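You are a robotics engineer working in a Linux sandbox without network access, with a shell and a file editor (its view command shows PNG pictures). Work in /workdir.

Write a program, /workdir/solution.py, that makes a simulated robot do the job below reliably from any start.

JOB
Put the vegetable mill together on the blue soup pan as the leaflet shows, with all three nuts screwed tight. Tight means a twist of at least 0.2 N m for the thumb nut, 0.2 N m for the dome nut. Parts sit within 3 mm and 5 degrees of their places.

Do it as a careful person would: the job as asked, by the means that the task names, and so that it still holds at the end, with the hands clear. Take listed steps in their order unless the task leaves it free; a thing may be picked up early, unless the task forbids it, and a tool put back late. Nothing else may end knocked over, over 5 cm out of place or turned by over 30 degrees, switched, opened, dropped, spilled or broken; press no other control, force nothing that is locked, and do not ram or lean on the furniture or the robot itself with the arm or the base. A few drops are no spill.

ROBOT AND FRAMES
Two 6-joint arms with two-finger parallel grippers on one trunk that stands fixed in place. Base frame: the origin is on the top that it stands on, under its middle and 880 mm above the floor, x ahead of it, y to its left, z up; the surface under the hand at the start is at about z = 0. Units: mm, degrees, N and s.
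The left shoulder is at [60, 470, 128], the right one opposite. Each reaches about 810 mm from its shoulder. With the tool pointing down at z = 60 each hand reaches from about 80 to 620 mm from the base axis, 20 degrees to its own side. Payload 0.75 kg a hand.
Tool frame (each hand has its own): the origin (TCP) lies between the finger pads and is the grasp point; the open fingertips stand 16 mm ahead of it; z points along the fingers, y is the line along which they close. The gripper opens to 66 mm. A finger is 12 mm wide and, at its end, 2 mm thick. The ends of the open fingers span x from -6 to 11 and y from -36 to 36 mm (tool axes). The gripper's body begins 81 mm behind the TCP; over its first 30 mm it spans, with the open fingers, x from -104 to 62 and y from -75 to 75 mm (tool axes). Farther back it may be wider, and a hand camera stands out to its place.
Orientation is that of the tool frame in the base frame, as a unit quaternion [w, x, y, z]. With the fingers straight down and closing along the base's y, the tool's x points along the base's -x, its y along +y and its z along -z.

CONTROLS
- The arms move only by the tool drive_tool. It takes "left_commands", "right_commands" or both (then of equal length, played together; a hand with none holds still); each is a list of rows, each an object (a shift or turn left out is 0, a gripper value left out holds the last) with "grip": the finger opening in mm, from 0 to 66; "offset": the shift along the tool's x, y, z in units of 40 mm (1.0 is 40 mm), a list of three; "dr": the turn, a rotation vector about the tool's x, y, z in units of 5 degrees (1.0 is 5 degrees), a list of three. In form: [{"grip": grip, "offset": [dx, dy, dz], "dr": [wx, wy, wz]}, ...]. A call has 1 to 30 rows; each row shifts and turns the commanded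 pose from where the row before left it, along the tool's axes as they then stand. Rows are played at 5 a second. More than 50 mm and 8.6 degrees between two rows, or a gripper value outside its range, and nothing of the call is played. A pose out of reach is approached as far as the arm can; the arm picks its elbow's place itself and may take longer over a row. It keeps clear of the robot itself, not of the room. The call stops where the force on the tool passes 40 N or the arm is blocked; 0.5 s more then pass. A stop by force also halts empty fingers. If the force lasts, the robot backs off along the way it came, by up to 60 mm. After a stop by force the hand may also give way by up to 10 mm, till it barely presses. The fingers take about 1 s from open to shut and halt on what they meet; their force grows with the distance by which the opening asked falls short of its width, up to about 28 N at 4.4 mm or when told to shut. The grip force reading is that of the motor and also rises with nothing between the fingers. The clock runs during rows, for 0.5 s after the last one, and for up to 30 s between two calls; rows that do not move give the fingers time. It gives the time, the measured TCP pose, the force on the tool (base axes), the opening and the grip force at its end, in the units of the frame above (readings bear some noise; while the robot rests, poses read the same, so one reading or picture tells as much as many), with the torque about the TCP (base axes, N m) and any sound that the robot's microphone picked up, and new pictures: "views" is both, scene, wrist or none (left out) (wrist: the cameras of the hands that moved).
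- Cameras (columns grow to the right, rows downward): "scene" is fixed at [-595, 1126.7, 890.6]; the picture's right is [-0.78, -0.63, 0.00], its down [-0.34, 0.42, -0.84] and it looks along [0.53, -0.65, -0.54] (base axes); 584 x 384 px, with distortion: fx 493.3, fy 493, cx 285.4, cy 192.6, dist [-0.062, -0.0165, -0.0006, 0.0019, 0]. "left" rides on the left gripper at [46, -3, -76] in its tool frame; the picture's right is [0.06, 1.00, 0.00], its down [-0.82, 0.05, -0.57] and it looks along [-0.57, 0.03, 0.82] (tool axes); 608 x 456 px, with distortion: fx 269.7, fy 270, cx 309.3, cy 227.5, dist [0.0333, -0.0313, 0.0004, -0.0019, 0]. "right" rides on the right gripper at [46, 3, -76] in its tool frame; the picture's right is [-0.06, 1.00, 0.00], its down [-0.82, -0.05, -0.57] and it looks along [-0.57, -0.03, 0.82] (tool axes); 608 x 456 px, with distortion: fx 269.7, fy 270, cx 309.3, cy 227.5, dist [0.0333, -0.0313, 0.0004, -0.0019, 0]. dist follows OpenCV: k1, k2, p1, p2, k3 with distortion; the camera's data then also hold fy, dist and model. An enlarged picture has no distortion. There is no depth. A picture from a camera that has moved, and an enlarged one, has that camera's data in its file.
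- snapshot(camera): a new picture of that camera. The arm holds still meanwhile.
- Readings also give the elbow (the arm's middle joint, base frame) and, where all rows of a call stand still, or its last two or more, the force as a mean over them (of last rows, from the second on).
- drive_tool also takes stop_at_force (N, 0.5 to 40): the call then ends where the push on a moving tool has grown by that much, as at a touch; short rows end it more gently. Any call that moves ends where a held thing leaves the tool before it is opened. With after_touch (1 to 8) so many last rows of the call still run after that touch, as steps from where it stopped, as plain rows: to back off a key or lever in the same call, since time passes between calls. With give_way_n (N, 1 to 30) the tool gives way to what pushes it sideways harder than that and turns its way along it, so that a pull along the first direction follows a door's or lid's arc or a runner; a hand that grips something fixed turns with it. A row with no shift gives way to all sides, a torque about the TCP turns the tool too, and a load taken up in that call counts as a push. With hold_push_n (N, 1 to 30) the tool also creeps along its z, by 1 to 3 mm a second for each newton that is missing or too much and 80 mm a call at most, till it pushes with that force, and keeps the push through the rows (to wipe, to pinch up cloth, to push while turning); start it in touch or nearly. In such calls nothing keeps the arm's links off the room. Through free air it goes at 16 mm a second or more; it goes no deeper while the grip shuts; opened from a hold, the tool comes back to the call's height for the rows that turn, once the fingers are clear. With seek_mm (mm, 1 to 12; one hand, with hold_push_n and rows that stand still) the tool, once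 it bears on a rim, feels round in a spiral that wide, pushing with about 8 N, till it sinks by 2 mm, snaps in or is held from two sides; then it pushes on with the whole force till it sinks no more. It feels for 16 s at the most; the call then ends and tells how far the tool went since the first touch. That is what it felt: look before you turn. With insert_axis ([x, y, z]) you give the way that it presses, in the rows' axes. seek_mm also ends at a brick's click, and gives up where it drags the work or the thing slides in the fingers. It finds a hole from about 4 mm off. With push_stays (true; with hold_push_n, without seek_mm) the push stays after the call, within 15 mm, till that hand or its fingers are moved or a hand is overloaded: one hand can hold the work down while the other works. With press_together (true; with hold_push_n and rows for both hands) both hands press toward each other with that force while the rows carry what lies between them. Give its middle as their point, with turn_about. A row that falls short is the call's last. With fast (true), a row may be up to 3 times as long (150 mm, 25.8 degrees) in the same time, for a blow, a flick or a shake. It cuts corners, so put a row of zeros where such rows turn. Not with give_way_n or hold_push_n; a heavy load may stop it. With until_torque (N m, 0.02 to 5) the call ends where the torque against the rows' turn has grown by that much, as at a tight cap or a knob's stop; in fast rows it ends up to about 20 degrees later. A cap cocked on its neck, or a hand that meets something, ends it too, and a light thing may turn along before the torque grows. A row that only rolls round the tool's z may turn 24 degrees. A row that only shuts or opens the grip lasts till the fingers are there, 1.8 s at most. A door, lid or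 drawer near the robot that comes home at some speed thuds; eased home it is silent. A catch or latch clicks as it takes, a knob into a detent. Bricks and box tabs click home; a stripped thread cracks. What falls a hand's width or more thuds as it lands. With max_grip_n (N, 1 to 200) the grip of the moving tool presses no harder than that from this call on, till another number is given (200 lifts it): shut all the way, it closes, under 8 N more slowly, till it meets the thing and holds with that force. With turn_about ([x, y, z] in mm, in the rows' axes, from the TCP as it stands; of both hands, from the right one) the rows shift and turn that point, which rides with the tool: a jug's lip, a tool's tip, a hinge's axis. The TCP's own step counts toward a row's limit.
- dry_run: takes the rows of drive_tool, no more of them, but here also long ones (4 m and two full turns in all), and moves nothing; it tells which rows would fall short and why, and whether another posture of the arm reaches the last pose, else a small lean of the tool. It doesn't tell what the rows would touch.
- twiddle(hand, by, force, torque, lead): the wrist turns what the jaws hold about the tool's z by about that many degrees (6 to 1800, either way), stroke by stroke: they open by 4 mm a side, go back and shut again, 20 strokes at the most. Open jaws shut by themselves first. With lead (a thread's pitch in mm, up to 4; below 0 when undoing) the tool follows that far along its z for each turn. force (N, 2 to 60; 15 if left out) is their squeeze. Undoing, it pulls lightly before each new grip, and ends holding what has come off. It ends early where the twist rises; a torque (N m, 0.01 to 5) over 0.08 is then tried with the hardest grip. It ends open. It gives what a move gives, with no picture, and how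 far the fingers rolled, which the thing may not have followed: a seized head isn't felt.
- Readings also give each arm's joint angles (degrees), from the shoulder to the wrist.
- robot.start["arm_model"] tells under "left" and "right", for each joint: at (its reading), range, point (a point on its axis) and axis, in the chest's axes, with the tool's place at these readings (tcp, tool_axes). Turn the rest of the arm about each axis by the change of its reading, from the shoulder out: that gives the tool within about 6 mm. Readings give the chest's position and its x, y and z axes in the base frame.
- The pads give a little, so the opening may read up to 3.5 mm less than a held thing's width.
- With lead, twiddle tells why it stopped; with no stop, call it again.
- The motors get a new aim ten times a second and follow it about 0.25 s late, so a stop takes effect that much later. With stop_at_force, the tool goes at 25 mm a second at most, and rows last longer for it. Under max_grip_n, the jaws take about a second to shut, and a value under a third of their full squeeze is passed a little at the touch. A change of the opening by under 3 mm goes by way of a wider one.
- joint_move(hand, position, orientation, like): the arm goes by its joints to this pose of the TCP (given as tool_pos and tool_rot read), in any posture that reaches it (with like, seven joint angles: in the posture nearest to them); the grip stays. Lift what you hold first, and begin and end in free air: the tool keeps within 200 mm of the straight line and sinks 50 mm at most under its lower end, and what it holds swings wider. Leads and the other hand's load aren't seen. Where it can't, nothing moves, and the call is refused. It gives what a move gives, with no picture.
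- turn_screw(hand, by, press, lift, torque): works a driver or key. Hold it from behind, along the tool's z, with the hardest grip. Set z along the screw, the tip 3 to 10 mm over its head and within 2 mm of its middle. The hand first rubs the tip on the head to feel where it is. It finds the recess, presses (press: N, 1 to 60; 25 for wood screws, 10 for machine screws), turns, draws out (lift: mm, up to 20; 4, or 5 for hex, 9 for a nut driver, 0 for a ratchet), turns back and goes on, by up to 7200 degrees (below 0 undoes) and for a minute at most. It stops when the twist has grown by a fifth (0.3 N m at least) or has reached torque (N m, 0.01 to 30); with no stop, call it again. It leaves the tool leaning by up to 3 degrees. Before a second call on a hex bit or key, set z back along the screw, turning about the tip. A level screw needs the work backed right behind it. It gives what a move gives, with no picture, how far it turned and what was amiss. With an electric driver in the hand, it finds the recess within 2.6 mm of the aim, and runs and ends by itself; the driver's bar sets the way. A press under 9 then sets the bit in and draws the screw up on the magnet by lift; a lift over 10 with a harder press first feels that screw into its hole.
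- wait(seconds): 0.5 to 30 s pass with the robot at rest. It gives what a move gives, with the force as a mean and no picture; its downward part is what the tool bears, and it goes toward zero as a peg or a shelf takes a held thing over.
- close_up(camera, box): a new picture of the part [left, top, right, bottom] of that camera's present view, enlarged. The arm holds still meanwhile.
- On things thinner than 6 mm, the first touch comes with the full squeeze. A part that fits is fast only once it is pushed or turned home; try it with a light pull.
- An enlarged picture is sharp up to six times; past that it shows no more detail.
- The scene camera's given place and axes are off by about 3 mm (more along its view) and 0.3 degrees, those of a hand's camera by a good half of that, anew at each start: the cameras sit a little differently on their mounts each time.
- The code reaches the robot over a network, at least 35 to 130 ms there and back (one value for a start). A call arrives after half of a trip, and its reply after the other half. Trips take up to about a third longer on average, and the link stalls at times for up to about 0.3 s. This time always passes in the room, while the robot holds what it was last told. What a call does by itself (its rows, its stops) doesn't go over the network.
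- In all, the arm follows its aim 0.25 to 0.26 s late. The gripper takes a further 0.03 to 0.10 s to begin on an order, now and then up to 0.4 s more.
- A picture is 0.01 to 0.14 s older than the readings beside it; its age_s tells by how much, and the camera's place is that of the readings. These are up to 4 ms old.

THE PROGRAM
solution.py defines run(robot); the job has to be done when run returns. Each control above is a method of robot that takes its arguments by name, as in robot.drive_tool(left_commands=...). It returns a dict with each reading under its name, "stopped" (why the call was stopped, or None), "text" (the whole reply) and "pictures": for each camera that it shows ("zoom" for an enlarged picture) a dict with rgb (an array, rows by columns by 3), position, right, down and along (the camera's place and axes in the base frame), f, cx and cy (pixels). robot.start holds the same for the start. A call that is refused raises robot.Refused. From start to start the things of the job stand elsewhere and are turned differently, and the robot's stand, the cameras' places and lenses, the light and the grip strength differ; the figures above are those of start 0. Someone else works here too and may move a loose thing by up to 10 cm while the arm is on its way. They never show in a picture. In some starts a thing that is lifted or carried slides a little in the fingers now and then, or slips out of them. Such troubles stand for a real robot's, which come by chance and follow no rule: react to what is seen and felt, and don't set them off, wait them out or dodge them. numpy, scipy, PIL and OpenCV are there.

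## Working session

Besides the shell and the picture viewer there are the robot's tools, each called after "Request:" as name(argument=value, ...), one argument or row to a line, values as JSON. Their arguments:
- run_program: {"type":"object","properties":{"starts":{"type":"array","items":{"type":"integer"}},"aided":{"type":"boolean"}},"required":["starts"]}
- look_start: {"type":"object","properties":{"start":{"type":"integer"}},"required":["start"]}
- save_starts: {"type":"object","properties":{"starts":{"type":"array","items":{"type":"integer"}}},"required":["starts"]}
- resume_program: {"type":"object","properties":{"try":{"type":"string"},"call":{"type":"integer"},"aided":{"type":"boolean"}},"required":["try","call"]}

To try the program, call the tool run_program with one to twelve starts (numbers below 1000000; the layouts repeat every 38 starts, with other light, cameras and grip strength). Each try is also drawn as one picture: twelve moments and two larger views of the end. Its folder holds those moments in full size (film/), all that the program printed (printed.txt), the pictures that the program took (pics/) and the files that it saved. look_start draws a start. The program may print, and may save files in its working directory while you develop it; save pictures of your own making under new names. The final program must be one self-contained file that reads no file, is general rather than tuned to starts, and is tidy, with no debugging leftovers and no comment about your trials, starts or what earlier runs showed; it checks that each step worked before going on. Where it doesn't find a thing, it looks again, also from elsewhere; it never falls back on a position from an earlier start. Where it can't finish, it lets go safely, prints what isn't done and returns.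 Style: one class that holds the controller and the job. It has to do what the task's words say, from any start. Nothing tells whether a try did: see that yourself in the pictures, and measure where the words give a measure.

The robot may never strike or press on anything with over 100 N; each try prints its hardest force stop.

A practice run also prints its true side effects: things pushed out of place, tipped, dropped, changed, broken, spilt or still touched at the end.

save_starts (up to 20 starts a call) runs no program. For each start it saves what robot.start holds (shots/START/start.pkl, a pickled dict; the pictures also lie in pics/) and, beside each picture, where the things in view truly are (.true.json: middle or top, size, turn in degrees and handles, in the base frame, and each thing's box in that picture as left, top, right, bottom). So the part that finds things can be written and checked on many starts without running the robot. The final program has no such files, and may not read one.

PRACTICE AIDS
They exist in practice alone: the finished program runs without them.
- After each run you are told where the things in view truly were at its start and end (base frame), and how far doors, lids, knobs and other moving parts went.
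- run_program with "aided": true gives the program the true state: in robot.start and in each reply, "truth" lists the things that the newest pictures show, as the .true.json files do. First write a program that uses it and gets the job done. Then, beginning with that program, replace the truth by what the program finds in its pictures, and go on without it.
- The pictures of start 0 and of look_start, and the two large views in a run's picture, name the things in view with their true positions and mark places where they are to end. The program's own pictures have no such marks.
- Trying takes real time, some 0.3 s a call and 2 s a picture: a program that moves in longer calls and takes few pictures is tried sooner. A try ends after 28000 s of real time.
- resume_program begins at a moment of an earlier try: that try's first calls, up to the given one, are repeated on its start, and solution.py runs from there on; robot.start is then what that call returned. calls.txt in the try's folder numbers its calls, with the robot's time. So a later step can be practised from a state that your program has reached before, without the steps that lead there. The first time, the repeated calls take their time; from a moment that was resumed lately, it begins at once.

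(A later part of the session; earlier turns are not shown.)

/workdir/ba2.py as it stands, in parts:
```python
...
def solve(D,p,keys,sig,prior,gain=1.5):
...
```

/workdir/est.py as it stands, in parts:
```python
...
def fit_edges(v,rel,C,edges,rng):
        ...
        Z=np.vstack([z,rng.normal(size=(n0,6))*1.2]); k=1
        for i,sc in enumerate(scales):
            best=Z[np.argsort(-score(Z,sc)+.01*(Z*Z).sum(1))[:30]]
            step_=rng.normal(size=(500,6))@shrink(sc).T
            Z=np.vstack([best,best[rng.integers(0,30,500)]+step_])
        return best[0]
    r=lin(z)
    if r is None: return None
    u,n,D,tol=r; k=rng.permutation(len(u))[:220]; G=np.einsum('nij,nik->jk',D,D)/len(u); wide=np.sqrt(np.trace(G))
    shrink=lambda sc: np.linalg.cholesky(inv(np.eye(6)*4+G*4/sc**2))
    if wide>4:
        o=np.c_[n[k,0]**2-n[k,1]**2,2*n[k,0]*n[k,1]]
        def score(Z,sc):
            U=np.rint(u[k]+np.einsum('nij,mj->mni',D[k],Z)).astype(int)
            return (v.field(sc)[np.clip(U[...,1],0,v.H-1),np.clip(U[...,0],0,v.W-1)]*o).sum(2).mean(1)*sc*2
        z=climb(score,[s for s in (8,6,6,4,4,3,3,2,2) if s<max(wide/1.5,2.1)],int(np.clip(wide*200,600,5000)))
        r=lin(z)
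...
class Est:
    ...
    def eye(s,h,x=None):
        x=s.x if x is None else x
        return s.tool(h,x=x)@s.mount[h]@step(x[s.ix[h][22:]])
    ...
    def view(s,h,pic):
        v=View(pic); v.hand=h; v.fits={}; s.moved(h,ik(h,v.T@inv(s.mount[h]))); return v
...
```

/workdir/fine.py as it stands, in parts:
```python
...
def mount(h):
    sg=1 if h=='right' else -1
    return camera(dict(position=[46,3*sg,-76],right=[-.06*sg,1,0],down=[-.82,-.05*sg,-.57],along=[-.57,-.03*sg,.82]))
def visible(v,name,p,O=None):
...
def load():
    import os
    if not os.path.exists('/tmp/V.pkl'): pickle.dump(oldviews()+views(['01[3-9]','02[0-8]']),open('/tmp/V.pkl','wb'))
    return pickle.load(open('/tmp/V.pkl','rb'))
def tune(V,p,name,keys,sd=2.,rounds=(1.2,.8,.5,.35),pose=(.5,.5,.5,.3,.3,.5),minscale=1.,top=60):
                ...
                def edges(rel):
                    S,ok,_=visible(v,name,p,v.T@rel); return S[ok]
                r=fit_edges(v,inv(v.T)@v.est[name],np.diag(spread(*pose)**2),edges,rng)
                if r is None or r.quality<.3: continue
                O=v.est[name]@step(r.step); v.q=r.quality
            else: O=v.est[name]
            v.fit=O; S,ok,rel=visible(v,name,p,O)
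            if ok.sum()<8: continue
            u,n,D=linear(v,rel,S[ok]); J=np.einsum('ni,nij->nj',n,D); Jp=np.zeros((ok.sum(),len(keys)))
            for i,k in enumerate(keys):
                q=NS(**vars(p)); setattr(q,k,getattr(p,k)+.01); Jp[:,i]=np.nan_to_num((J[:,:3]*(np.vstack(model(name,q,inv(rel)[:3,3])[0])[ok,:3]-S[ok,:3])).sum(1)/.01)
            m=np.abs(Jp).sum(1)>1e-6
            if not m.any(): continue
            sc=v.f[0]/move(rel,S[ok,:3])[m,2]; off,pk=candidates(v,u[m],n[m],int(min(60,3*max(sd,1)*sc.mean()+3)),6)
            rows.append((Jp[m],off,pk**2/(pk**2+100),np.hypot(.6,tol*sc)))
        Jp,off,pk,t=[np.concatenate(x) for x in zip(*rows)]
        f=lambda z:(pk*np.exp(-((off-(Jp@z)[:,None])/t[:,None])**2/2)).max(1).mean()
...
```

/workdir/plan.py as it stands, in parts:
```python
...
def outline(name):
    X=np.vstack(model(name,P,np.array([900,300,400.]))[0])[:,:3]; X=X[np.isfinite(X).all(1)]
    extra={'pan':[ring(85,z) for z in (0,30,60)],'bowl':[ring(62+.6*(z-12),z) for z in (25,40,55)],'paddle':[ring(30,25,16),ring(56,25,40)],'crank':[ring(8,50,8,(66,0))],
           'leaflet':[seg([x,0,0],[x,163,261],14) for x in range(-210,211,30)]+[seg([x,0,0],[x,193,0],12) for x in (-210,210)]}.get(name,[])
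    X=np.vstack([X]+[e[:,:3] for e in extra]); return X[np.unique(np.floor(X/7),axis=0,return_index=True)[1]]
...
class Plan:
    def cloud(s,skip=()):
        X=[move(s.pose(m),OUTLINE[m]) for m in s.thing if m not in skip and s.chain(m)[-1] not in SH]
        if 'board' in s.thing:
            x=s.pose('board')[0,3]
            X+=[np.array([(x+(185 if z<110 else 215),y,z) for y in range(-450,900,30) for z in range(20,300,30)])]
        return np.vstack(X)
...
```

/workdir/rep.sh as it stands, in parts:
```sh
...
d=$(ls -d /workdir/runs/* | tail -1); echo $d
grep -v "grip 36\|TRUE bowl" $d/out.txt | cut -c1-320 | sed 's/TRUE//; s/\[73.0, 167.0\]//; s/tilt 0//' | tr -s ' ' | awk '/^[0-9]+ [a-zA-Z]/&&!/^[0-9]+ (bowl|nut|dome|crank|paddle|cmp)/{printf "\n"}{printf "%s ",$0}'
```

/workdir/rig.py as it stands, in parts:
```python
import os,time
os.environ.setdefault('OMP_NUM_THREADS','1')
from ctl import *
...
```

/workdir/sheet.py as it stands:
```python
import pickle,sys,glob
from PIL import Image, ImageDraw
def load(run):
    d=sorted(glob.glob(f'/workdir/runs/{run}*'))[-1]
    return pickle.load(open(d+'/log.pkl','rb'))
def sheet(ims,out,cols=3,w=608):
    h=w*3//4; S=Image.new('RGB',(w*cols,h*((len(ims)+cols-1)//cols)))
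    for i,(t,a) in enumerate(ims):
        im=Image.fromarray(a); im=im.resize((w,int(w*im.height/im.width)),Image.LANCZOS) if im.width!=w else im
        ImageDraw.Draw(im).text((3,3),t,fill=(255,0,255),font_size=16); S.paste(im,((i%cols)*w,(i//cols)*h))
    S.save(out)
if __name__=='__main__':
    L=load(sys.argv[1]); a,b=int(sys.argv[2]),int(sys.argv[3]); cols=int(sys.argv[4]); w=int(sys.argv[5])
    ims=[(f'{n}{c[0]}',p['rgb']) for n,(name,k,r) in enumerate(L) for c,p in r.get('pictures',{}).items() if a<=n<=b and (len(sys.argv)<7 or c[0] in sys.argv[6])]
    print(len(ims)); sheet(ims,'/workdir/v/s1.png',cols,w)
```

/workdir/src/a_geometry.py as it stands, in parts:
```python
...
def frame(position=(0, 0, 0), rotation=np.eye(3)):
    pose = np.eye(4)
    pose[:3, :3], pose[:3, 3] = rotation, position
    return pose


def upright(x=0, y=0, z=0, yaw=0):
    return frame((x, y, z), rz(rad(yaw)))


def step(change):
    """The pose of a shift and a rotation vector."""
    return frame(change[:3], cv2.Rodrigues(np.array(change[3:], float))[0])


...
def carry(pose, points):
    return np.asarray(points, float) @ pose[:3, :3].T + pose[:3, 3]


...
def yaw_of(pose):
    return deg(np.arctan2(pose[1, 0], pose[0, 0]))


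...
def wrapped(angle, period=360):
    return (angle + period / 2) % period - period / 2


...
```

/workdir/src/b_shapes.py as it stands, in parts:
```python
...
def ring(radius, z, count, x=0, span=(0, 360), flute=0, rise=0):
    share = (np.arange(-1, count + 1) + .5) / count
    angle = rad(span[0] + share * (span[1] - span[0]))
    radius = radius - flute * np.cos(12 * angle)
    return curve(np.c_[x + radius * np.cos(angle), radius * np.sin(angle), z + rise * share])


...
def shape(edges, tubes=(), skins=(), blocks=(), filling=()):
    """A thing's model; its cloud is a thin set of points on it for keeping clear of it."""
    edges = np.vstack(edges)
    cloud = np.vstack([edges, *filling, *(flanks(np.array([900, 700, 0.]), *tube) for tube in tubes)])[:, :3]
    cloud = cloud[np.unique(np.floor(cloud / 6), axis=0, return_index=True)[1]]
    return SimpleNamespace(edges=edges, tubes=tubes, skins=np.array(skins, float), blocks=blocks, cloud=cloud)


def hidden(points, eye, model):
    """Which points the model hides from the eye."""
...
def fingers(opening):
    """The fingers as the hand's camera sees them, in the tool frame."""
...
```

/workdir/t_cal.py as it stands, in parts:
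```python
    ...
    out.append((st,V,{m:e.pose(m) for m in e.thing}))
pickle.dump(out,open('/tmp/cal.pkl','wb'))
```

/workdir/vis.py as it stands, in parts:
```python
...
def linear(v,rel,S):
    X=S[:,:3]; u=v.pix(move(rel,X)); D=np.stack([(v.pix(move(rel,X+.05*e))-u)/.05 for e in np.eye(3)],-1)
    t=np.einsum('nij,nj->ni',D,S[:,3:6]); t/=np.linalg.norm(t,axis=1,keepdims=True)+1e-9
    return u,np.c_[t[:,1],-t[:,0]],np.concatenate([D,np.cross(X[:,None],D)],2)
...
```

```bash
cd /workdir/src && cat > c_vision.py <<'E'
# ---------------------------------------------------------------- pictures

def camera_pose(picture):
    u, _, v = np.linalg.svd(np.array([picture['right'], picture['down'], picture['along']], float).T)
    return frame(picture['position'], u @ v)


def view_of(picture, hand):
    """A picture with its lens, made ready for finding edges."""
    rgb = picture['rgb'].astype(np.float32)
    return SimpleNamespace(
        hand=hand, rgb=rgb, size=np.array(rgb.shape[1::-1]), smooth=cv2.GaussianBlur(np.sqrt(rgb + 12) * 22, (0, 0), .7),
        focal=np.array([picture['f'], picture.get('fy', picture['f'])]), centre=np.array([picture['cx'], picture['cy']]),
        lens=picture.get('dist', np.zeros(5)), fields={}, colours=None, fits={})


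def pixels(view, points):
    """Where points, given in the camera's axes, lie in the picture."""
    depth = np.maximum(points[..., 2], 1)
    x, y = points[..., 0] / depth, points[..., 1] / depth
    square, (k1, k2, p1, p2, k3) = np.minimum(x * x + y * y, 2.4), view.lens
    gain = 1 + square * (k1 + square * (k2 + square * k3))
    return view.centre + view.focal * np.stack([x * gain + 2 * p1 * x * y + p2 * (square + 2 * x * x),
                                                y * gain + 2 * p2 * x * y + p1 * (square + 2 * y * y)], -1)


def in_picture(view, points):
    spots = pixels(view, points)
    return (points[..., 2] > 20) & (spots > 4).all(-1) & (spots < view.size - 5).all(-1)


def edge_field(view, blur):
    """The direction of the picture's edges, as a blurred field of doubled angles."""
    if blur not in view.fields:
        gx, gy = cv2.Sobel(view.smooth, -1, 1, 0, scale=1 / 8), cv2.Sobel(view.smooth, -1, 0, 1, scale=1 / 8)
        xx, yy, xy = (gx * gx).sum(2), (gy * gy).sum(2), (gx * gy).sum(2)
        view.fields[blur] = cv2.GaussianBlur(np.dstack([xx - yy, 2 * xy]) / (xx + yy + 100)[..., None], (0, 0), blur)
    return view.fields[blur]


def edges_across(view, spots, normals, reach, count=5):
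    """Offsets and strengths (0 to 1) of the strongest edges along each normal."""
    offsets = np.arange(-reach - 2, reach + 2.1, .5)
    profile = 0
    for aside in (-1.5, 0, 1.5):
        grid = ((spots + aside * normals[:, ::-1] * [-1, 1])[:, None] + offsets[:, None] * normals[:, None]).astype('f4')
        profile += cv2.remap(view.smooth, grid, None, cv2.INTER_CUBIC, borderMode=cv2.BORDER_REPLICATE) / 3
    slope = norm(profile[:, 2:] - profile[:, :-2], axis=2)
    a, b, c = slope[:, :-2], slope[:, 1:-1], slope[:, 2:]
    peaks = np.where((b > a) & (b >= c), b * b / (b * b + 64), 0)
    places = offsets[2:-2] + .25 * (a - c) / np.minimum(a - 2 * b + c, -1e-6)
    best = np.argsort(-peaks, 1)[:, :count]
    return np.take_along_axis(places, best, 1), np.take_along_axis(peaks, best, 1)


def fit_outline(view, pose, covariance, outline, rng):
    """Lay a thing's outline on the picture's edges, from its expected pose in the camera's axes.

    The search runs over steps in units of the prior: at random first, then by weighted least squares. It gives
    the share of the outline that lies on edges, and what the picture tells of the pose in information form."""
    values, vectors = np.linalg.eigh(covariance)
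    unit = vectors * np.sqrt(np.maximum(values, 1e-12))

    def sampled(guess, most):
        there = pose @ step(unit @ guess)
        samples = outline(there)
        samples = samples[rng.permutation(len(samples))[:most]]
        if len(samples) < 10:
            return None
        points, spots = samples[:, :3], pixels(view, carry(there, samples[:, :3]))
        flow = np.stack([(pixels(view, carry(there, points + .05 * axis)) - spots) / .05 for axis in np.eye(3)], -1)
        normals = np.einsum('nij,nj->ni', flow, samples[:, 3:])[:, ::-1] * [1, -1]
        normals /= norm(normals, axis=1, keepdims=True) + 1e-9
        flow = np.concatenate([flow, np.cross(points[:, None], flow)], 2) @ unit
        return SimpleNamespace(spots=spots, normals=normals, flow=flow, across=np.einsum('ni,nij->nj', normals, flow),
                               slack=np.hypot(.6, .2 * view.focal[0] / carry(there, points)[:, 2]), guess=guess)

    def scatter(count, size):
        return rng.normal(size=(count, 6)) @ np.linalg.cholesky(inv(4 * np.eye(6) + 4 * motion / size ** 2)).T

    def climb(guesses, score, sizes):
        for size in sizes:
            best = guesses[np.argsort(.01 * (guesses ** 2).sum(1) - score(guesses, size))[:30]]
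            guesses = np.vstack([best, best[rng.integers(0, 30, 450)] + scatter(450, 1.3 * size)])
        return guesses[0]

    def on_field(guesses, size):
        spots = np.rint(s.spots + np.einsum('nij,mj->mni', s.flow, guesses)).astype(int).clip(0, view.size - 1)
        doubled = np.c_[s.normals[:, 0] ** 2 - s.normals[:, 1] ** 2, 2 * s.normals.prod(1)]
        return (edge_field(view, size)[spots[..., 1], spots[..., 0]] * doubled).sum(2).mean(1) * 2 * size

    def on_edges(guesses, size):
        grid = np.arange(-reach - 3, reach + 3.1, .25)
        table = (strengths[..., None] * np.exp(-((offsets[..., None] - grid) / size) ** 2 / 2)).max(1)
        cells = np.rint(((guesses - s.guess) @ s.across.T - grid[0]) * 4).astype(int).clip(0, len(grid) - 1)
        return table[np.arange(len(table)), cells].mean(1)

    if not (s := sampled(np.zeros(6), 220)):
        return None
    motion = np.einsum('nij,nik->jk', s.flow, s.flow) / len(s.spots)
    width = np.sqrt(np.trace(motion))
    guesses = np.vstack([s.guess, 1.2 * rng.normal(size=(int(np.clip(200 * width, 1200, 5000)), 6))])
    if width > 4:
        sizes = [size for size in (8, 6, 6, 4, 4, 3, 3, 2, 2) if size < max(width / 1.5, 2.1)]
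        if not (s := sampled(climb(guesses, on_field, sizes), 220)):
            return None
        guesses = np.vstack([s.guess, s.guess + scatter(1200, 6)])
    reach = int(np.clip(2.5 * width, 4, 9) + s.slack.mean())
    offsets, strengths = edges_across(view, s.spots, s.normals, reach)
    if not (s := sampled(climb(guesses, on_edges, s.slack.mean() * np.array([2, 1.6, 1.3, 1, 1, 1])), 1000)):
        return None
    offsets, strengths = edges_across(view, s.spots, s.normals, int(3 * s.slack.mean() + 2), 4)
    guess = change = s.guess * 0
    for _ in range(8):
        guess = guess + 1.3 * change
        misses = offsets - (s.across @ guess)[:, None]
        hits = strengths * np.exp(-(misses / s.slack[:, None]) ** 2 / 2)
        weights = hits / (hits.sum(1, keepdims=True) + .15) / s.slack[:, None] ** 2 * min(2, 6 / np.sqrt(len(hits)))
        information, pull = (s.across.T * weights.sum(1)) @ s.across, s.across.T @ (weights * misses).sum(1)
        change = np.linalg.solve(information + np.eye(6), pull - s.guess - guess)
    guess, back = s.guess + guess, inv(unit)
    return SimpleNamespace(information=back.T @ information @ back, vector=back.T @ (pull + information @ guess),
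                           quality=hits.max(1).mean(), count=len(hits), surprise=norm(guess), width=width)


def colour_maps(view, mask):
    """How far each pixel is of each colour, from -1 to 1, and 0 where the fingers hide the view."""
    red, green, blue = np.log(cv2.GaussianBlur(view.rgb, (0, 0), 1) + 8).transpose(2, 0, 1)
    light = np.log(view.rgb.mean(2) + 8)
    grain = np.sqrt(cv2.GaussianBlur((light - cv2.GaussianBlur(light, (0, 0), 2)) ** 2, (0, 0), 2.5))
    cool = (.28 - red + blue) / .16
    maps = {'red': (red - green - .7 * (green - blue) - .2) / .15, 'blue': (blue - red - .04) / .16,
            'grey': np.minimum(np.minimum(cool, (red - blue + .35) / .1), (green - 4.4) / .2),
            'black': np.minimum(cool + .5, (5.05 - red) / .25), 'brown': (red - green - .2) / .1,
            'brass': (green - blue - .5 * (red - green) - .42) / .15, 'dotted': (grain - .05) / .03}
    return {name: np.clip(values, -1, 1) * mask for name, values in maps.items()}


def dots(xs, ys, z):
    return np.array([(x, y, z) for x in np.atleast_1d(xs) for y in np.atleast_1d(ys)], float)


def circle(radius, z, count=16, **more):
    return ring(radius, z, count, **more)[:, :3]


def looks(turns, *cues, period=360, size=20, rest=(.5, .5)):
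    """How a thing is told by colour. Each cue names a colour, points that have it and points that do not.
    rest says by how much (mm, degrees) the thing may be off lying flat on what bears it."""
    return SimpleNamespace(yaws=np.arange(turns) * period / turns, cues=cues, period=period, size=size, rest=rest)


LOOKS = {
    'pan': looks(30, ('blue', circle(85, 85, 24), circle(72, 85)), ('grey', circle(72, 85), circle(100, 85)),
                 ('blue', dots((-109, 109), (-14, 0, 14), 69), dots((-105, 105), (-38, 38), 69)), period=180, size=85),
    'bowl': looks(60, ('grey', circle(89, 64), np.r_[circle(108, 70, 6, span=(20, 160)), circle(108, 70, 6, span=(200, 340))]),
                  ('grey', dots((-116, 116), (-7, 7), 74), dots((-116, 116), (-25, 25), 74)),
                  ('red', dots(0, (-175, -160, -145, -130, -120), 72), dots((-24, 24), (-170, -130), 72)), size=95),
    'board': looks(45, *[('brown', dots(range(-120, 121, 30), s * 116, 9), dots(range(-120, 121, 30), s * 137, 9))
                         for s in BOTH],
                   ('brown', dots((-128, 128), range(-110, 111, 44), 9), dots((-149, 149), range(-110, 111, 44), 9)),
                   period=180, size=125, rest=(.3, .2)),
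    'leaflet': looks(72, *[('grey', inside @ PAGE.T, outside @ PAGE.T) for inside, outside in (
        (dots(range(-195, 196, 30), 14, 0), dots(range(-195, 196, 30), -14, 0)),
        (dots((-199, 199), range(15, 200, 30), 0), dots((-224, 224), range(15, 200, 30), 0)),
        (dots(range(-180, 181, 60), (70, 140), 0), dots(range(-180, 181, 60), -45, 0)))], size=200, rest=(1, .5)),
    'bar': looks(45, ('red', dots(range(-90, 91, 20), 0, 8), dots(range(-90, 91, 30), (-22, 22), 8)),
                 ('red', dots((-116, 116), (-6, 6), 8), dots((-132, 132), (-6, 6), 8)), period=180, size=60, rest=(10, 2)),
    'disc': looks(1, ('grey', circle(53, 3), circle(68, 3)), ('dotted', circle(36, 3), ()), size=55, rest=(3, 3)),
    'paddle': looks(24, ('grey', circle(48, 4, span=(-95, -355), rise=20), circle(65, 4, span=(-95, -355), rise=20)),
                    ('grey', np.r_[dots(-10, (-30, -45), 4), dots((30, 45), 10, 24)], circle(40, 12, 4, span=(-70, -20))),
                    ('dotted', (), circle(36, 4, 8, span=(-95, -355), rise=20)), size=50, rest=(3, 5)),
    'crank': looks(36, ('grey', dots((10, 20, 30, 40), (-4, 4), 10), dots((0, 15, 30, 45), (-20, 20), 8)),
                   ('grey', dots((-8, 48), (-4, 4), 10), np.r_[dots(-22, (-4, 4), 8), dots(KNOB, 0, 30), dots(KNOB, 0, 46)]),
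                   size=25, rest=(1, 2)),
    'dome': looks(1, ('red', circle(6, 18, 6), ()), ('red', (), circle(23, 10, 12))),
    'nut 1': looks(1, ('black', circle(8, 15, 6), ()), ('black', (), circle(22, 10, 12))),
    'spring': looks(1, ('brass', np.vstack([circle(4, z, 4) for z in (12, 22, 32)]), circle(24, 20, 12))),
}
LOOKS['nut 2'] = LOOKS['nut 1']


def proposals(view, eye, look, height):
    """The poses, standing at that height, at which the picture's colours suit the look best."""
    cell = 3 if look.size < 80 else 5
    half, rim = 460 // cell, 2 + int(max(norm(p[:2]) for cue in look.cues for p in (*cue[1], *cue[2])) / cell)
    axis = np.arange(-half - rim, half + rim + 1) * cell
    ground = np.stack(np.meshgrid(axis + eye[0, 3], axis + eye[1, 3], [0.], indexing='ij'), -1)[:, :, 0]
    levels, layers = {}, {}

    def layer(colour, z):
        if z not in levels:
            points = carry(inv(eye), ground + [0, 0, z])
            near = (points[..., 2] > 20) & (norm(points, axis=2) < min(680, 1.9 * (eye[2, 3] - z)))
            levels[z] = np.where(near[..., None], pixels(view, points), -9).astype('f4')
        if (colour, z) not in layers:
            layers[colour, z] = cv2.remap(view.colours[colour], levels[z], None, cv2.INTER_LINEAR)
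        return layers[colour, z]

    def mean(colour, points, yaw):
        total = np.zeros((2 * half + 1,) * 2, 'f4')
        for x, y, z in carry(upright(yaw=yaw), points):
            i, j = rim + round(x / cell), rim + round(y / cell)
            total += layer(colour, height + 6 * round(z / 6))[i:i + 2 * half + 1, j:j + 2 * half + 1]
        return total / len(points)

    found = []
    for yaw in look.yaws:
        cues = np.array([np.mean([sign * mean(colour, points, yaw) for sign, points in zip(BOTH, sets) if len(points)], 0)
                         for colour, *sets in look.cues])
        score = cv2.GaussianBlur((cues.min(0) + cues.mean(0)) / 2, (0, 0), .7)
        for i, j in np.argwhere((score == cv2.dilate(score, np.ones((9, 9)))) & (cues.min(0) > .12) & (score > .2)):
            found.append((score[i, j], *ground[rim + i, rim + j, :2], yaw))
    kept = []
    for score, x, y, yaw in sorted(found, reverse=True):
        if all(np.hypot(x - u, y - v) > look.size or abs(wrapped(yaw - w, look.period)) > 50 for _, u, v, w in kept):
            kept.append((score, x, y, yaw))
    return [(score, upright(x, y, height, yaw)) for score, x, y, yaw in kept[:20]]


E
cd /workdir && cat > t_det.py <<'E'
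import os; os.environ['OMP_NUM_THREADS']='1'
import pickle,sys,time
exec(''.join(open(f'/workdir/src/{f}.py').read() for f in('a_geometry','b_shapes','c_vision')))
from fine import mount
def fmask(v,M,opening):
    m=np.ones(v.size[::-1],np.float32); gy,gx=np.mgrid[0:v.size[1]:4,0:v.size[0]:4]
    K=np.array([[v.focal[0],0,v.centre[0]],[0,v.focal[1],v.centre[1]],[0,0,1]])
    rays=np.c_[cv2.undistortPoints(np.c_[gx.ravel(),gy.ravel()].astype('f4')[:,None],K,np.array(v.lens,float))[:,0],np.ones(gx.size)]
    free=~hidden(carry(M,rays*200),M[:3,3],fingers(opening))
    return cv2.resize(cv2.erode(free.reshape(gx.shape).astype('f4'),np.ones((3,3))),tuple(v.size))
names=sys.argv[1:] or [n for n in LOOKS if n!='nut 2']
R={n:[] for n in names}; tm={n:0 for n in names}
for st,vs,est in pickle.load(open('/tmp/cal.pkl','rb')):
    row={n:[] for n in names}
    for d in vs:
        if st==5 and d['hand']=='right': continue
        v=view_of(d['pic'],d['hand']); v.colours=colour_maps(v,fmask(v,mount(d['hand']),66)); eye=camera_pose(d['pic'])
        for n in names:
            T=[eye@inv(d['T'])@O for m,O in est.items() if m.rstrip('12')==n.rstrip(' 1')]
            t=time.time(); Pp=proposals(v,eye,LOOKS[n],0 if LOOKS[n].size>80 else 5); tm[n]+=time.time()-t
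            good=bad=0
            for s,O in Pp:
                ok=False
                for Q in T:
                    c=np.array([[0,0,SHAPES[n].cloud[:,2].mean()*(n!='leaflet')]]); a=carry(O,c)[0]-eye[:3,3]; b=carry(Q,c)[0]-eye[:3,3]
                    if norm(a/norm(a)*norm(b)-b)<(12 if n not in('leaflet','board') else 25) and (len(LOOKS[n].yaws)==1 or abs(wrapped(yaw_of(O)-yaw_of(Q),LOOKS[n].period))<20): ok=True
                if ok: good=max(good,s)
                elif not any(hidden(carry(inv(eye@inv(d['T'])@Q)@O,[[0,0,8]]),(inv(Q)@d['T'])[:3,3],SHAPES[m.replace('nut','nut ')])[0] for m,Q in est.items() if m!='board' and m.rstrip('12')!=n.rstrip(' 1')) and -40<O[0,3]<est['board'][0,3]+150: bad=max(bad,s)
            row[n].append((good,bad))
    for n in names: R[n].append((st,row[n]))
for n in names:
    print(n,'%.2fs'%(tm[n]/95),'best good/n good/worst bad:',' '.join(f'{st}:{max(g for g,b in r)*100:.0f}/{sum(g>0 for g,b in r)}/{max(b for g,b in r)*100:.0f}' for st,r in R[n]))
E
python3 t_det.py
```

```text
pan 0.06s best good/n good/worst bad: 12:25/2/24 14:40/3/39 17:36/2/0 19:38/2/23 2:35/4/25 20:34/3/28 25:36/4/38 28:39/3/27 5:33/4/25 6:40/3/23
bowl 0.07s best good/n good/worst bad: 12:58/2/34 14:69/2/31 17:57/3/35 19:39/1/35 2:65/2/31 20:58/3/27 25:57/2/30 28:49/2/30 5:52/2/25 6:33/1/29
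board 0.06s best good/n good/worst bad: 12:37/5/23 14:44/5/21 17:41/3/23 19:40/4/21 2:36/4/24 20:34/4/25 25:41/3/30 28:38/2/27 5:31/1/21 6:38/5/23
leaflet 0.18s best good/n good/worst bad: 12:0/0/40 14:38/1/41 17:22/1/48 19:43/5/42 2:52/4/40 20:59/2/45 25:54/3/44 28:0/0/37 5:0/0/34 6:44/2/43
bar 0.10s best good/n good/worst bad: 12:97/6/37 14:83/4/59 17:63/3/51 19:61/5/44 2:88/8/40 20:75/5/45 25:78/5/40 28:79/6/54 5:49/2/48 6:51/5/45
disc 0.01s best good/n good/worst bad: 12:100/7/58 14:94/5/54 17:100/7/54 19:100/7/53 2:99/7/52 20:99/7/46 25:99/8/56 28:98/5/68 5:99/3/53 6:100/6/54
paddle 0.11s best good/n good/worst bad: 12:91/6/59 14:62/3/63 17:87/5/60 19:71/2/67 2:67/4/53 20:66/5/53 25:85/5/59 28:67/4/57 5:50/1/54 6:86/6/56
crank 0.17s best good/n good/worst bad: 12:84/4/86 14:91/5/89 17:90/3/86 19:95/5/94 2:84/4/82 20:93/7/92 25:95/5/90 28:96/4/95 5:0/0/83 6:89/4/86
dome 0.02s best good/n good/worst bad: 12:99/6/63 14:95/7/52 17:99/2/66 19:99/6/44 2:99/7/63 20:99/5/51 25:99/1/41 28:99/3/48 5:90/2/67 6:99/5/46
nut 1 0.01s best good/n good/worst bad: 12:86/5/56 14:97/7/62 17:96/4/64 19:87/2/69 2:95/8/61 20:96/5/47 25:97/5/65 28:98/8/58 5:96/2/62 6:95/7/68
spring 0.03s best good/n good/worst bad: 12:86/3/60 14:98/4/31 17:85/3/44 19:0/0/60 2:96/5/43 20:95/3/48 25:91/4/51 28:96/3/52 5:0/0/57 6:83/3/47
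```

```bash
cd /workdir && cat > t_cue.py <<'E'
import sys; names=sys.argv[1:]; src=open('t_det.py').read().split('names=')[0]; exec(src)
import sheet
A={n:[] for n in names}; ims=[]
for st,vs,est in pickle.load(open('/tmp/cal.pkl','rb')):
    for d in vs:
        if st==5 and d['hand']=='right': continue
        v=view_of(d['pic'],d['hand']); m=fmask(v,mount(d['hand']),66); v.colours=colour_maps(v,m)
        if (st,d['n']) in((19,15),(19,14),(19,16),(12,15),(5,4)): ims.append((f"{st}/{d['n']}",d['pic']['rgb']))
        for n in names:
            row=[]; vis=[]
            for c,*sets in LOOKS[n].cues:
                for p in sets:
                    if len(p):
                        X=carry(inv(d['T'])@est[n],p); u=pixels(v,X).astype('f4')[None]; w=cv2.remap(m,u,None,1)[0]*(norm(X,axis=1)<600); vis.append(w.mean()); row.append((cv2.remap(v.colours[c],u,None,1)[0]*w).sum()/(w.sum()+1e-6))
            if min(vis)>.3: A[n].append(row)
np.set_printoptions(precision=2,suppress=True,linewidth=200)
for n in names: print(n,len(A[n]),'\n',np.percentile(A[n],[10,50,90],axis=0))
sheet.sheet(ims,'v/s1.png',3,608)
E
python3 t_cue.py pan bowl board leaflet
```

```text
pan 40 
 [[-0.37 -1.    0.09 -0.8   0.55 -1.  ]
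 [ 0.6  -0.88  0.52 -0.48  0.98 -1.  ]
 [ 0.97 -0.51  0.98 -0.12  1.   -0.5 ]]
bowl 11 
 [[ 0.4  -1.    0.67 -1.    1.   -1.  ]
 [ 0.54 -0.91  1.   -1.    1.   -1.  ]
 [ 0.98 -0.56  1.   -0.6   1.   -0.98]]
board 28 
 [[-0.32 -0.81 -0.36 -1.    0.09 -0.98]
 [ 0.21 -0.39  0.27 -0.82  0.52 -0.74]
 [ 0.81  0.09  0.95 -0.31  0.72 -0.6 ]]
leaflet 16 
 [[ 0.47 -1.    0.68 -0.86  0.72 -1.  ]
 [ 0.85 -1.    0.91 -0.3   0.89 -0.99]
 [ 0.97 -0.88  1.    0.76  1.   -0.47]]
```

View /workdir/v/s1.png

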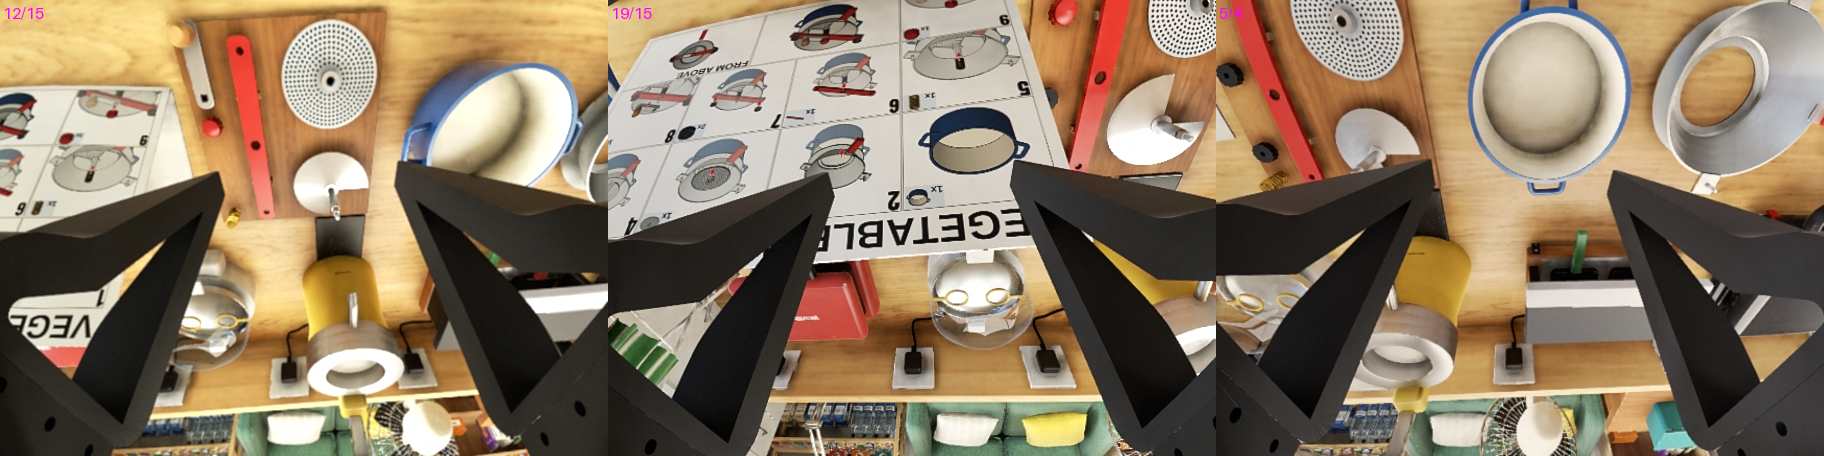

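```bash
cd /workdir && for r in 023 024 025 026; do echo $r; grep -A2 " more " runs/${r}_start0/out.txt | grep -v "TRUE nut\|^--" | sed 's/\[73.0, 167.0\]//; s/tilt 0//; s/TRUE bowl//' | tr -s ' ' | cut -c1-100 | paste - - | head -12; done; python3 - <<'E'
import pickle,glob,re,collections
C=collections.Counter()
for f in glob.glob('/workdir/runs/02[0-8]*/log.pkl'):
    for name,k,r in pickle.load(open(f,'rb'))[1:]:
        t=' | '.join(l for l in r['text'].split('\n') if not l.startswith(('left_','right_','chest','clock')))
        if name=='drive_tool': C[(str(r.get('stopped'))[:60],re.sub(r'[-\d.]+','#',t)[:330])]+=1
for (s,t),n in C.most_common(9): print(n,s,'::',t)
E
```

```text
023
387 more 0 [364.4 328. 170.8] 42.21482015669767 tq -0.048 [ 3.2 -0.1 4.5]	388 [360.2 218.7 73. ] yaw -93.0 
389 more 1 [364.5 328. 170.8] 45.09060937581331 tq -0.065 [ 2.7 -1.6 2.9]	390 [360.2 218.7 73. ] yaw -93.0 
391 more 2 [364.5 328.1 170.8] 48.35254430887506 tq -0.041 [ 0.5 -0.6 0.2]	392 [360.2 218.7 73. ] yaw -93.0 
393 more 3 [364.6 328.1 170.8] 51.203019044015896 tq -0.075 [ 1.1 -0.4 2.6]	394 [360.2 218.7 73. ] yaw -93.0 
395 more 4 [364.7 328.1 170.7] 53.96246314853171 tq -0.089 [ 2.4 -0.6 4.8]	396 [360.2 218.7 73. ] yaw -93.0 
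397 more 5 [364.7 328.2 170.8] 57.197702636759274 tq -0.089 [ 0. -0.2 -0.9]	398 [360.2 218.7 73. ] yaw -93.0 
399 more 6 [364.7 328.3 170.8] 59.85373194814217 tq -0.103 [-1.7 1.6 -2.9]	400 [360.2 218.7 73. ] yaw -93.0 
401 more 7 [364.7 328.3 170.8] 63.15133433851272 tq -0.063 [ 1.3 -1.4 0.4]	402 [360.2 218.7 73. ] yaw -93.0 
403 more 8 [364.7 328.3 170.8] 66.21156410324991 tq -0.068 [ 0.6 -1.4 -0.8]	404 [360.2 218.7 73. ] yaw -93.0 
405 more 9 [364.7 328.3 170.8] 69.15833902675907 tq -0.028 [ 0.9 0.6 -2. ]	406 [360.2 218.7 73. ] yaw -93.0 
407 more 10 [364.7 328.4 170.8] 72.30928545059615 tq -0.116 [ 4.1 -1.9 0.8]	408 [360.2 218.7 73. ] yaw -93.0 
409 more 11 [364.7 328.4 170.8] 75.214204531407 tq -0.097 [ 3. -0.8 0.4]	410 [360.2 218.7 73. ] yaw -93.0 
024
025
397 more 0 [365.2 326.3 177.8] 64.5 62.0 tq -0.228 [ 5.3 -1.6 1. ]	398 [359.2 220.7 73. ] [73.0, 169.0] yaw -93.0 
399 more 1 [365.1 326.3 177.7] 68.5 66.2 tq -0.301 [0.7 0.2 0.5]	400 [359.2 220.7 73. ] [73.0, 169.0] yaw -93.0 
401 more 2 [365.5 326.2 177.6] 72.5 70.0 tq -0.329 [ 4.3 -1.9 0.3]	402 [359.2 220.9 72. ] [72.0, 169.0] yaw -94.0 
403 more 3 [365.4 326.2 177.6] 76.5 73.6 tq -0.308 [-0.3 -0.4 0.6]	404 [359.2 220.9 72. ] [72.0, 169.0] yaw -94.0 
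405 more 4 [365.4 326.2 177.7] 80.5 77.7 tq -0.430 [-2.4 0.7 0. ]	406 [359.2 220.9 72. ] [72.0, 169.0] yaw -94.0 
407 more 5 [365.5 326.1 177.8] 84.5 81.3 tq -0.472 [ 0. -1.2 0.1]	408 [359.2 220.9 72. ] [72.0, 169.0] yaw -94.0 tilt 1
409 more 6 [365.5 326. 177.8] 88.5 85.4 tq -0.545 [ 0.8 -1.9 -0.5]	410 [359.2 220.9 72. ] [72.0, 169.0] yaw -94.0 tilt 1
411 more 7 [365.6 326.1 177.8] 92.5 88.7 tq -0.578 [ 2.5 -2.2 -0.2]	412 [359.1 220.1 72. ] [72.0, 170.0] yaw -95.0 tilt 1
413 more 8 [365.7 326.2 177.8] 96.5 92.5 tq -0.647 [ 2. -0.7 0.5]	414 [359.1 220.1 71. ] [71.0, 170.0] yaw -95.0 tilt 1
026
487 more 0 [351.9 113.7 177.2] -56.7 -59.1 tq -0.183 [-0.7 0.3 -0.5]	488 [359.2 220.9 73. ] yaw -94.0 
488 TRUE crank [ 68.9 -43.7 0. ] [0.0, 50.0] yaw -55.0 	489 more 1 [351.6 114. 177.2] -52.7 -54.8 tq -0.230 [-4.2 4.8 -0.2]
490 [361.1 221.1 73. ] [73.0, 168.0] yaw -95.0 	490 TRUE crank [ 68.9 -43.7 0. ] [0.0, 50.0] yaw -55.0 
491 more 2 [351.6 114. 177.1] -48.7 -51.0 tq -0.247 [ 0.2 -0.8 -0.1]	492 [361.1 221.1 73. ] [73.0, 168.0] yaw -95.0 
492 TRUE crank [ 68.9 -43.7 0. ] [0.0, 50.0] yaw -55.0 	493 more 3 [351.6 113.9 177. ] -44.7 -47.3 tq -0.268 [ 0.2 -1.3 0.2]
494 [361.1 221.1 73. ] yaw -95.0 	494 TRUE crank [ 68.9 -43.7 0. ] [0.0, 50.0] yaw -55.0 
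495 more 4 [351.5 113.8 176.9] -40.7 -43.1 tq -0.282 [-4.1 2.1 -0.4]	496 [361.1 221.1 73. ] yaw -95.0 
496 TRUE crank [ 68.9 -43.7 0. ] [0.0, 50.0] yaw -55.0 	497 more 5 [351.5 113.7 176.8] -36.7 -39.4 tq -0.393 [ 3.1 -4.8 5.3]
498 [361.1 221.1 73. ] yaw -95.0 	498 TRUE crank [ 68.9 -43.7 0. ] [0.0, 50.0] yaw -55.0 
399 None :: left joints allow a turn about the tool's z of: [#, #]
156 None :: right joints allow a turn about the tool's z of: [#, #]
17 None :: left joints allow a turn about the tool's z of: [#, #] | stops so far: #, the hardest at # N
6 None :: right hand out of reach, approached as far as the arm can: row # (row #: the arm would meet the robot's body; short by # mm and # degrees) | right joints allow a turn about the tool's z of: [#, #]
2 stopped in row 10 (left hand): the torque grew by the amount :: left joints allow a turn about the tool's z of: [#, #] | stopped in row # (left hand): the torque grew by the amount asked; the commanded pose is now the measured one
2 None :: right joints allow a turn about the tool's z of: [#, #] | stops so far: #, the hardest at # N
1 stopped in row 14 (left hand): the torque grew by the amount :: left joints allow a turn about the tool's z of: [#, #] | stopped in row # (left hand): the torque grew by the amount asked; the commanded pose is now the measured one
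1 stopped in row 1 (right hand): the force on the tool passed  :: right joints allow a turn about the tool's z of: [#, #] | stops so far: #, the hardest at # N | stopped in row # (right hand): the force on the tool passed its limit at # N (the readings are from after the stop); the commanded pose is now the measured one
1 stopped in row 21 (left hand): the torque grew by the amount :: left joints allow a turn about the tool's z of: [#, #] | stopped in row # (left hand): the torque grew by the amount asked; the commanded pose is now the measured one
```

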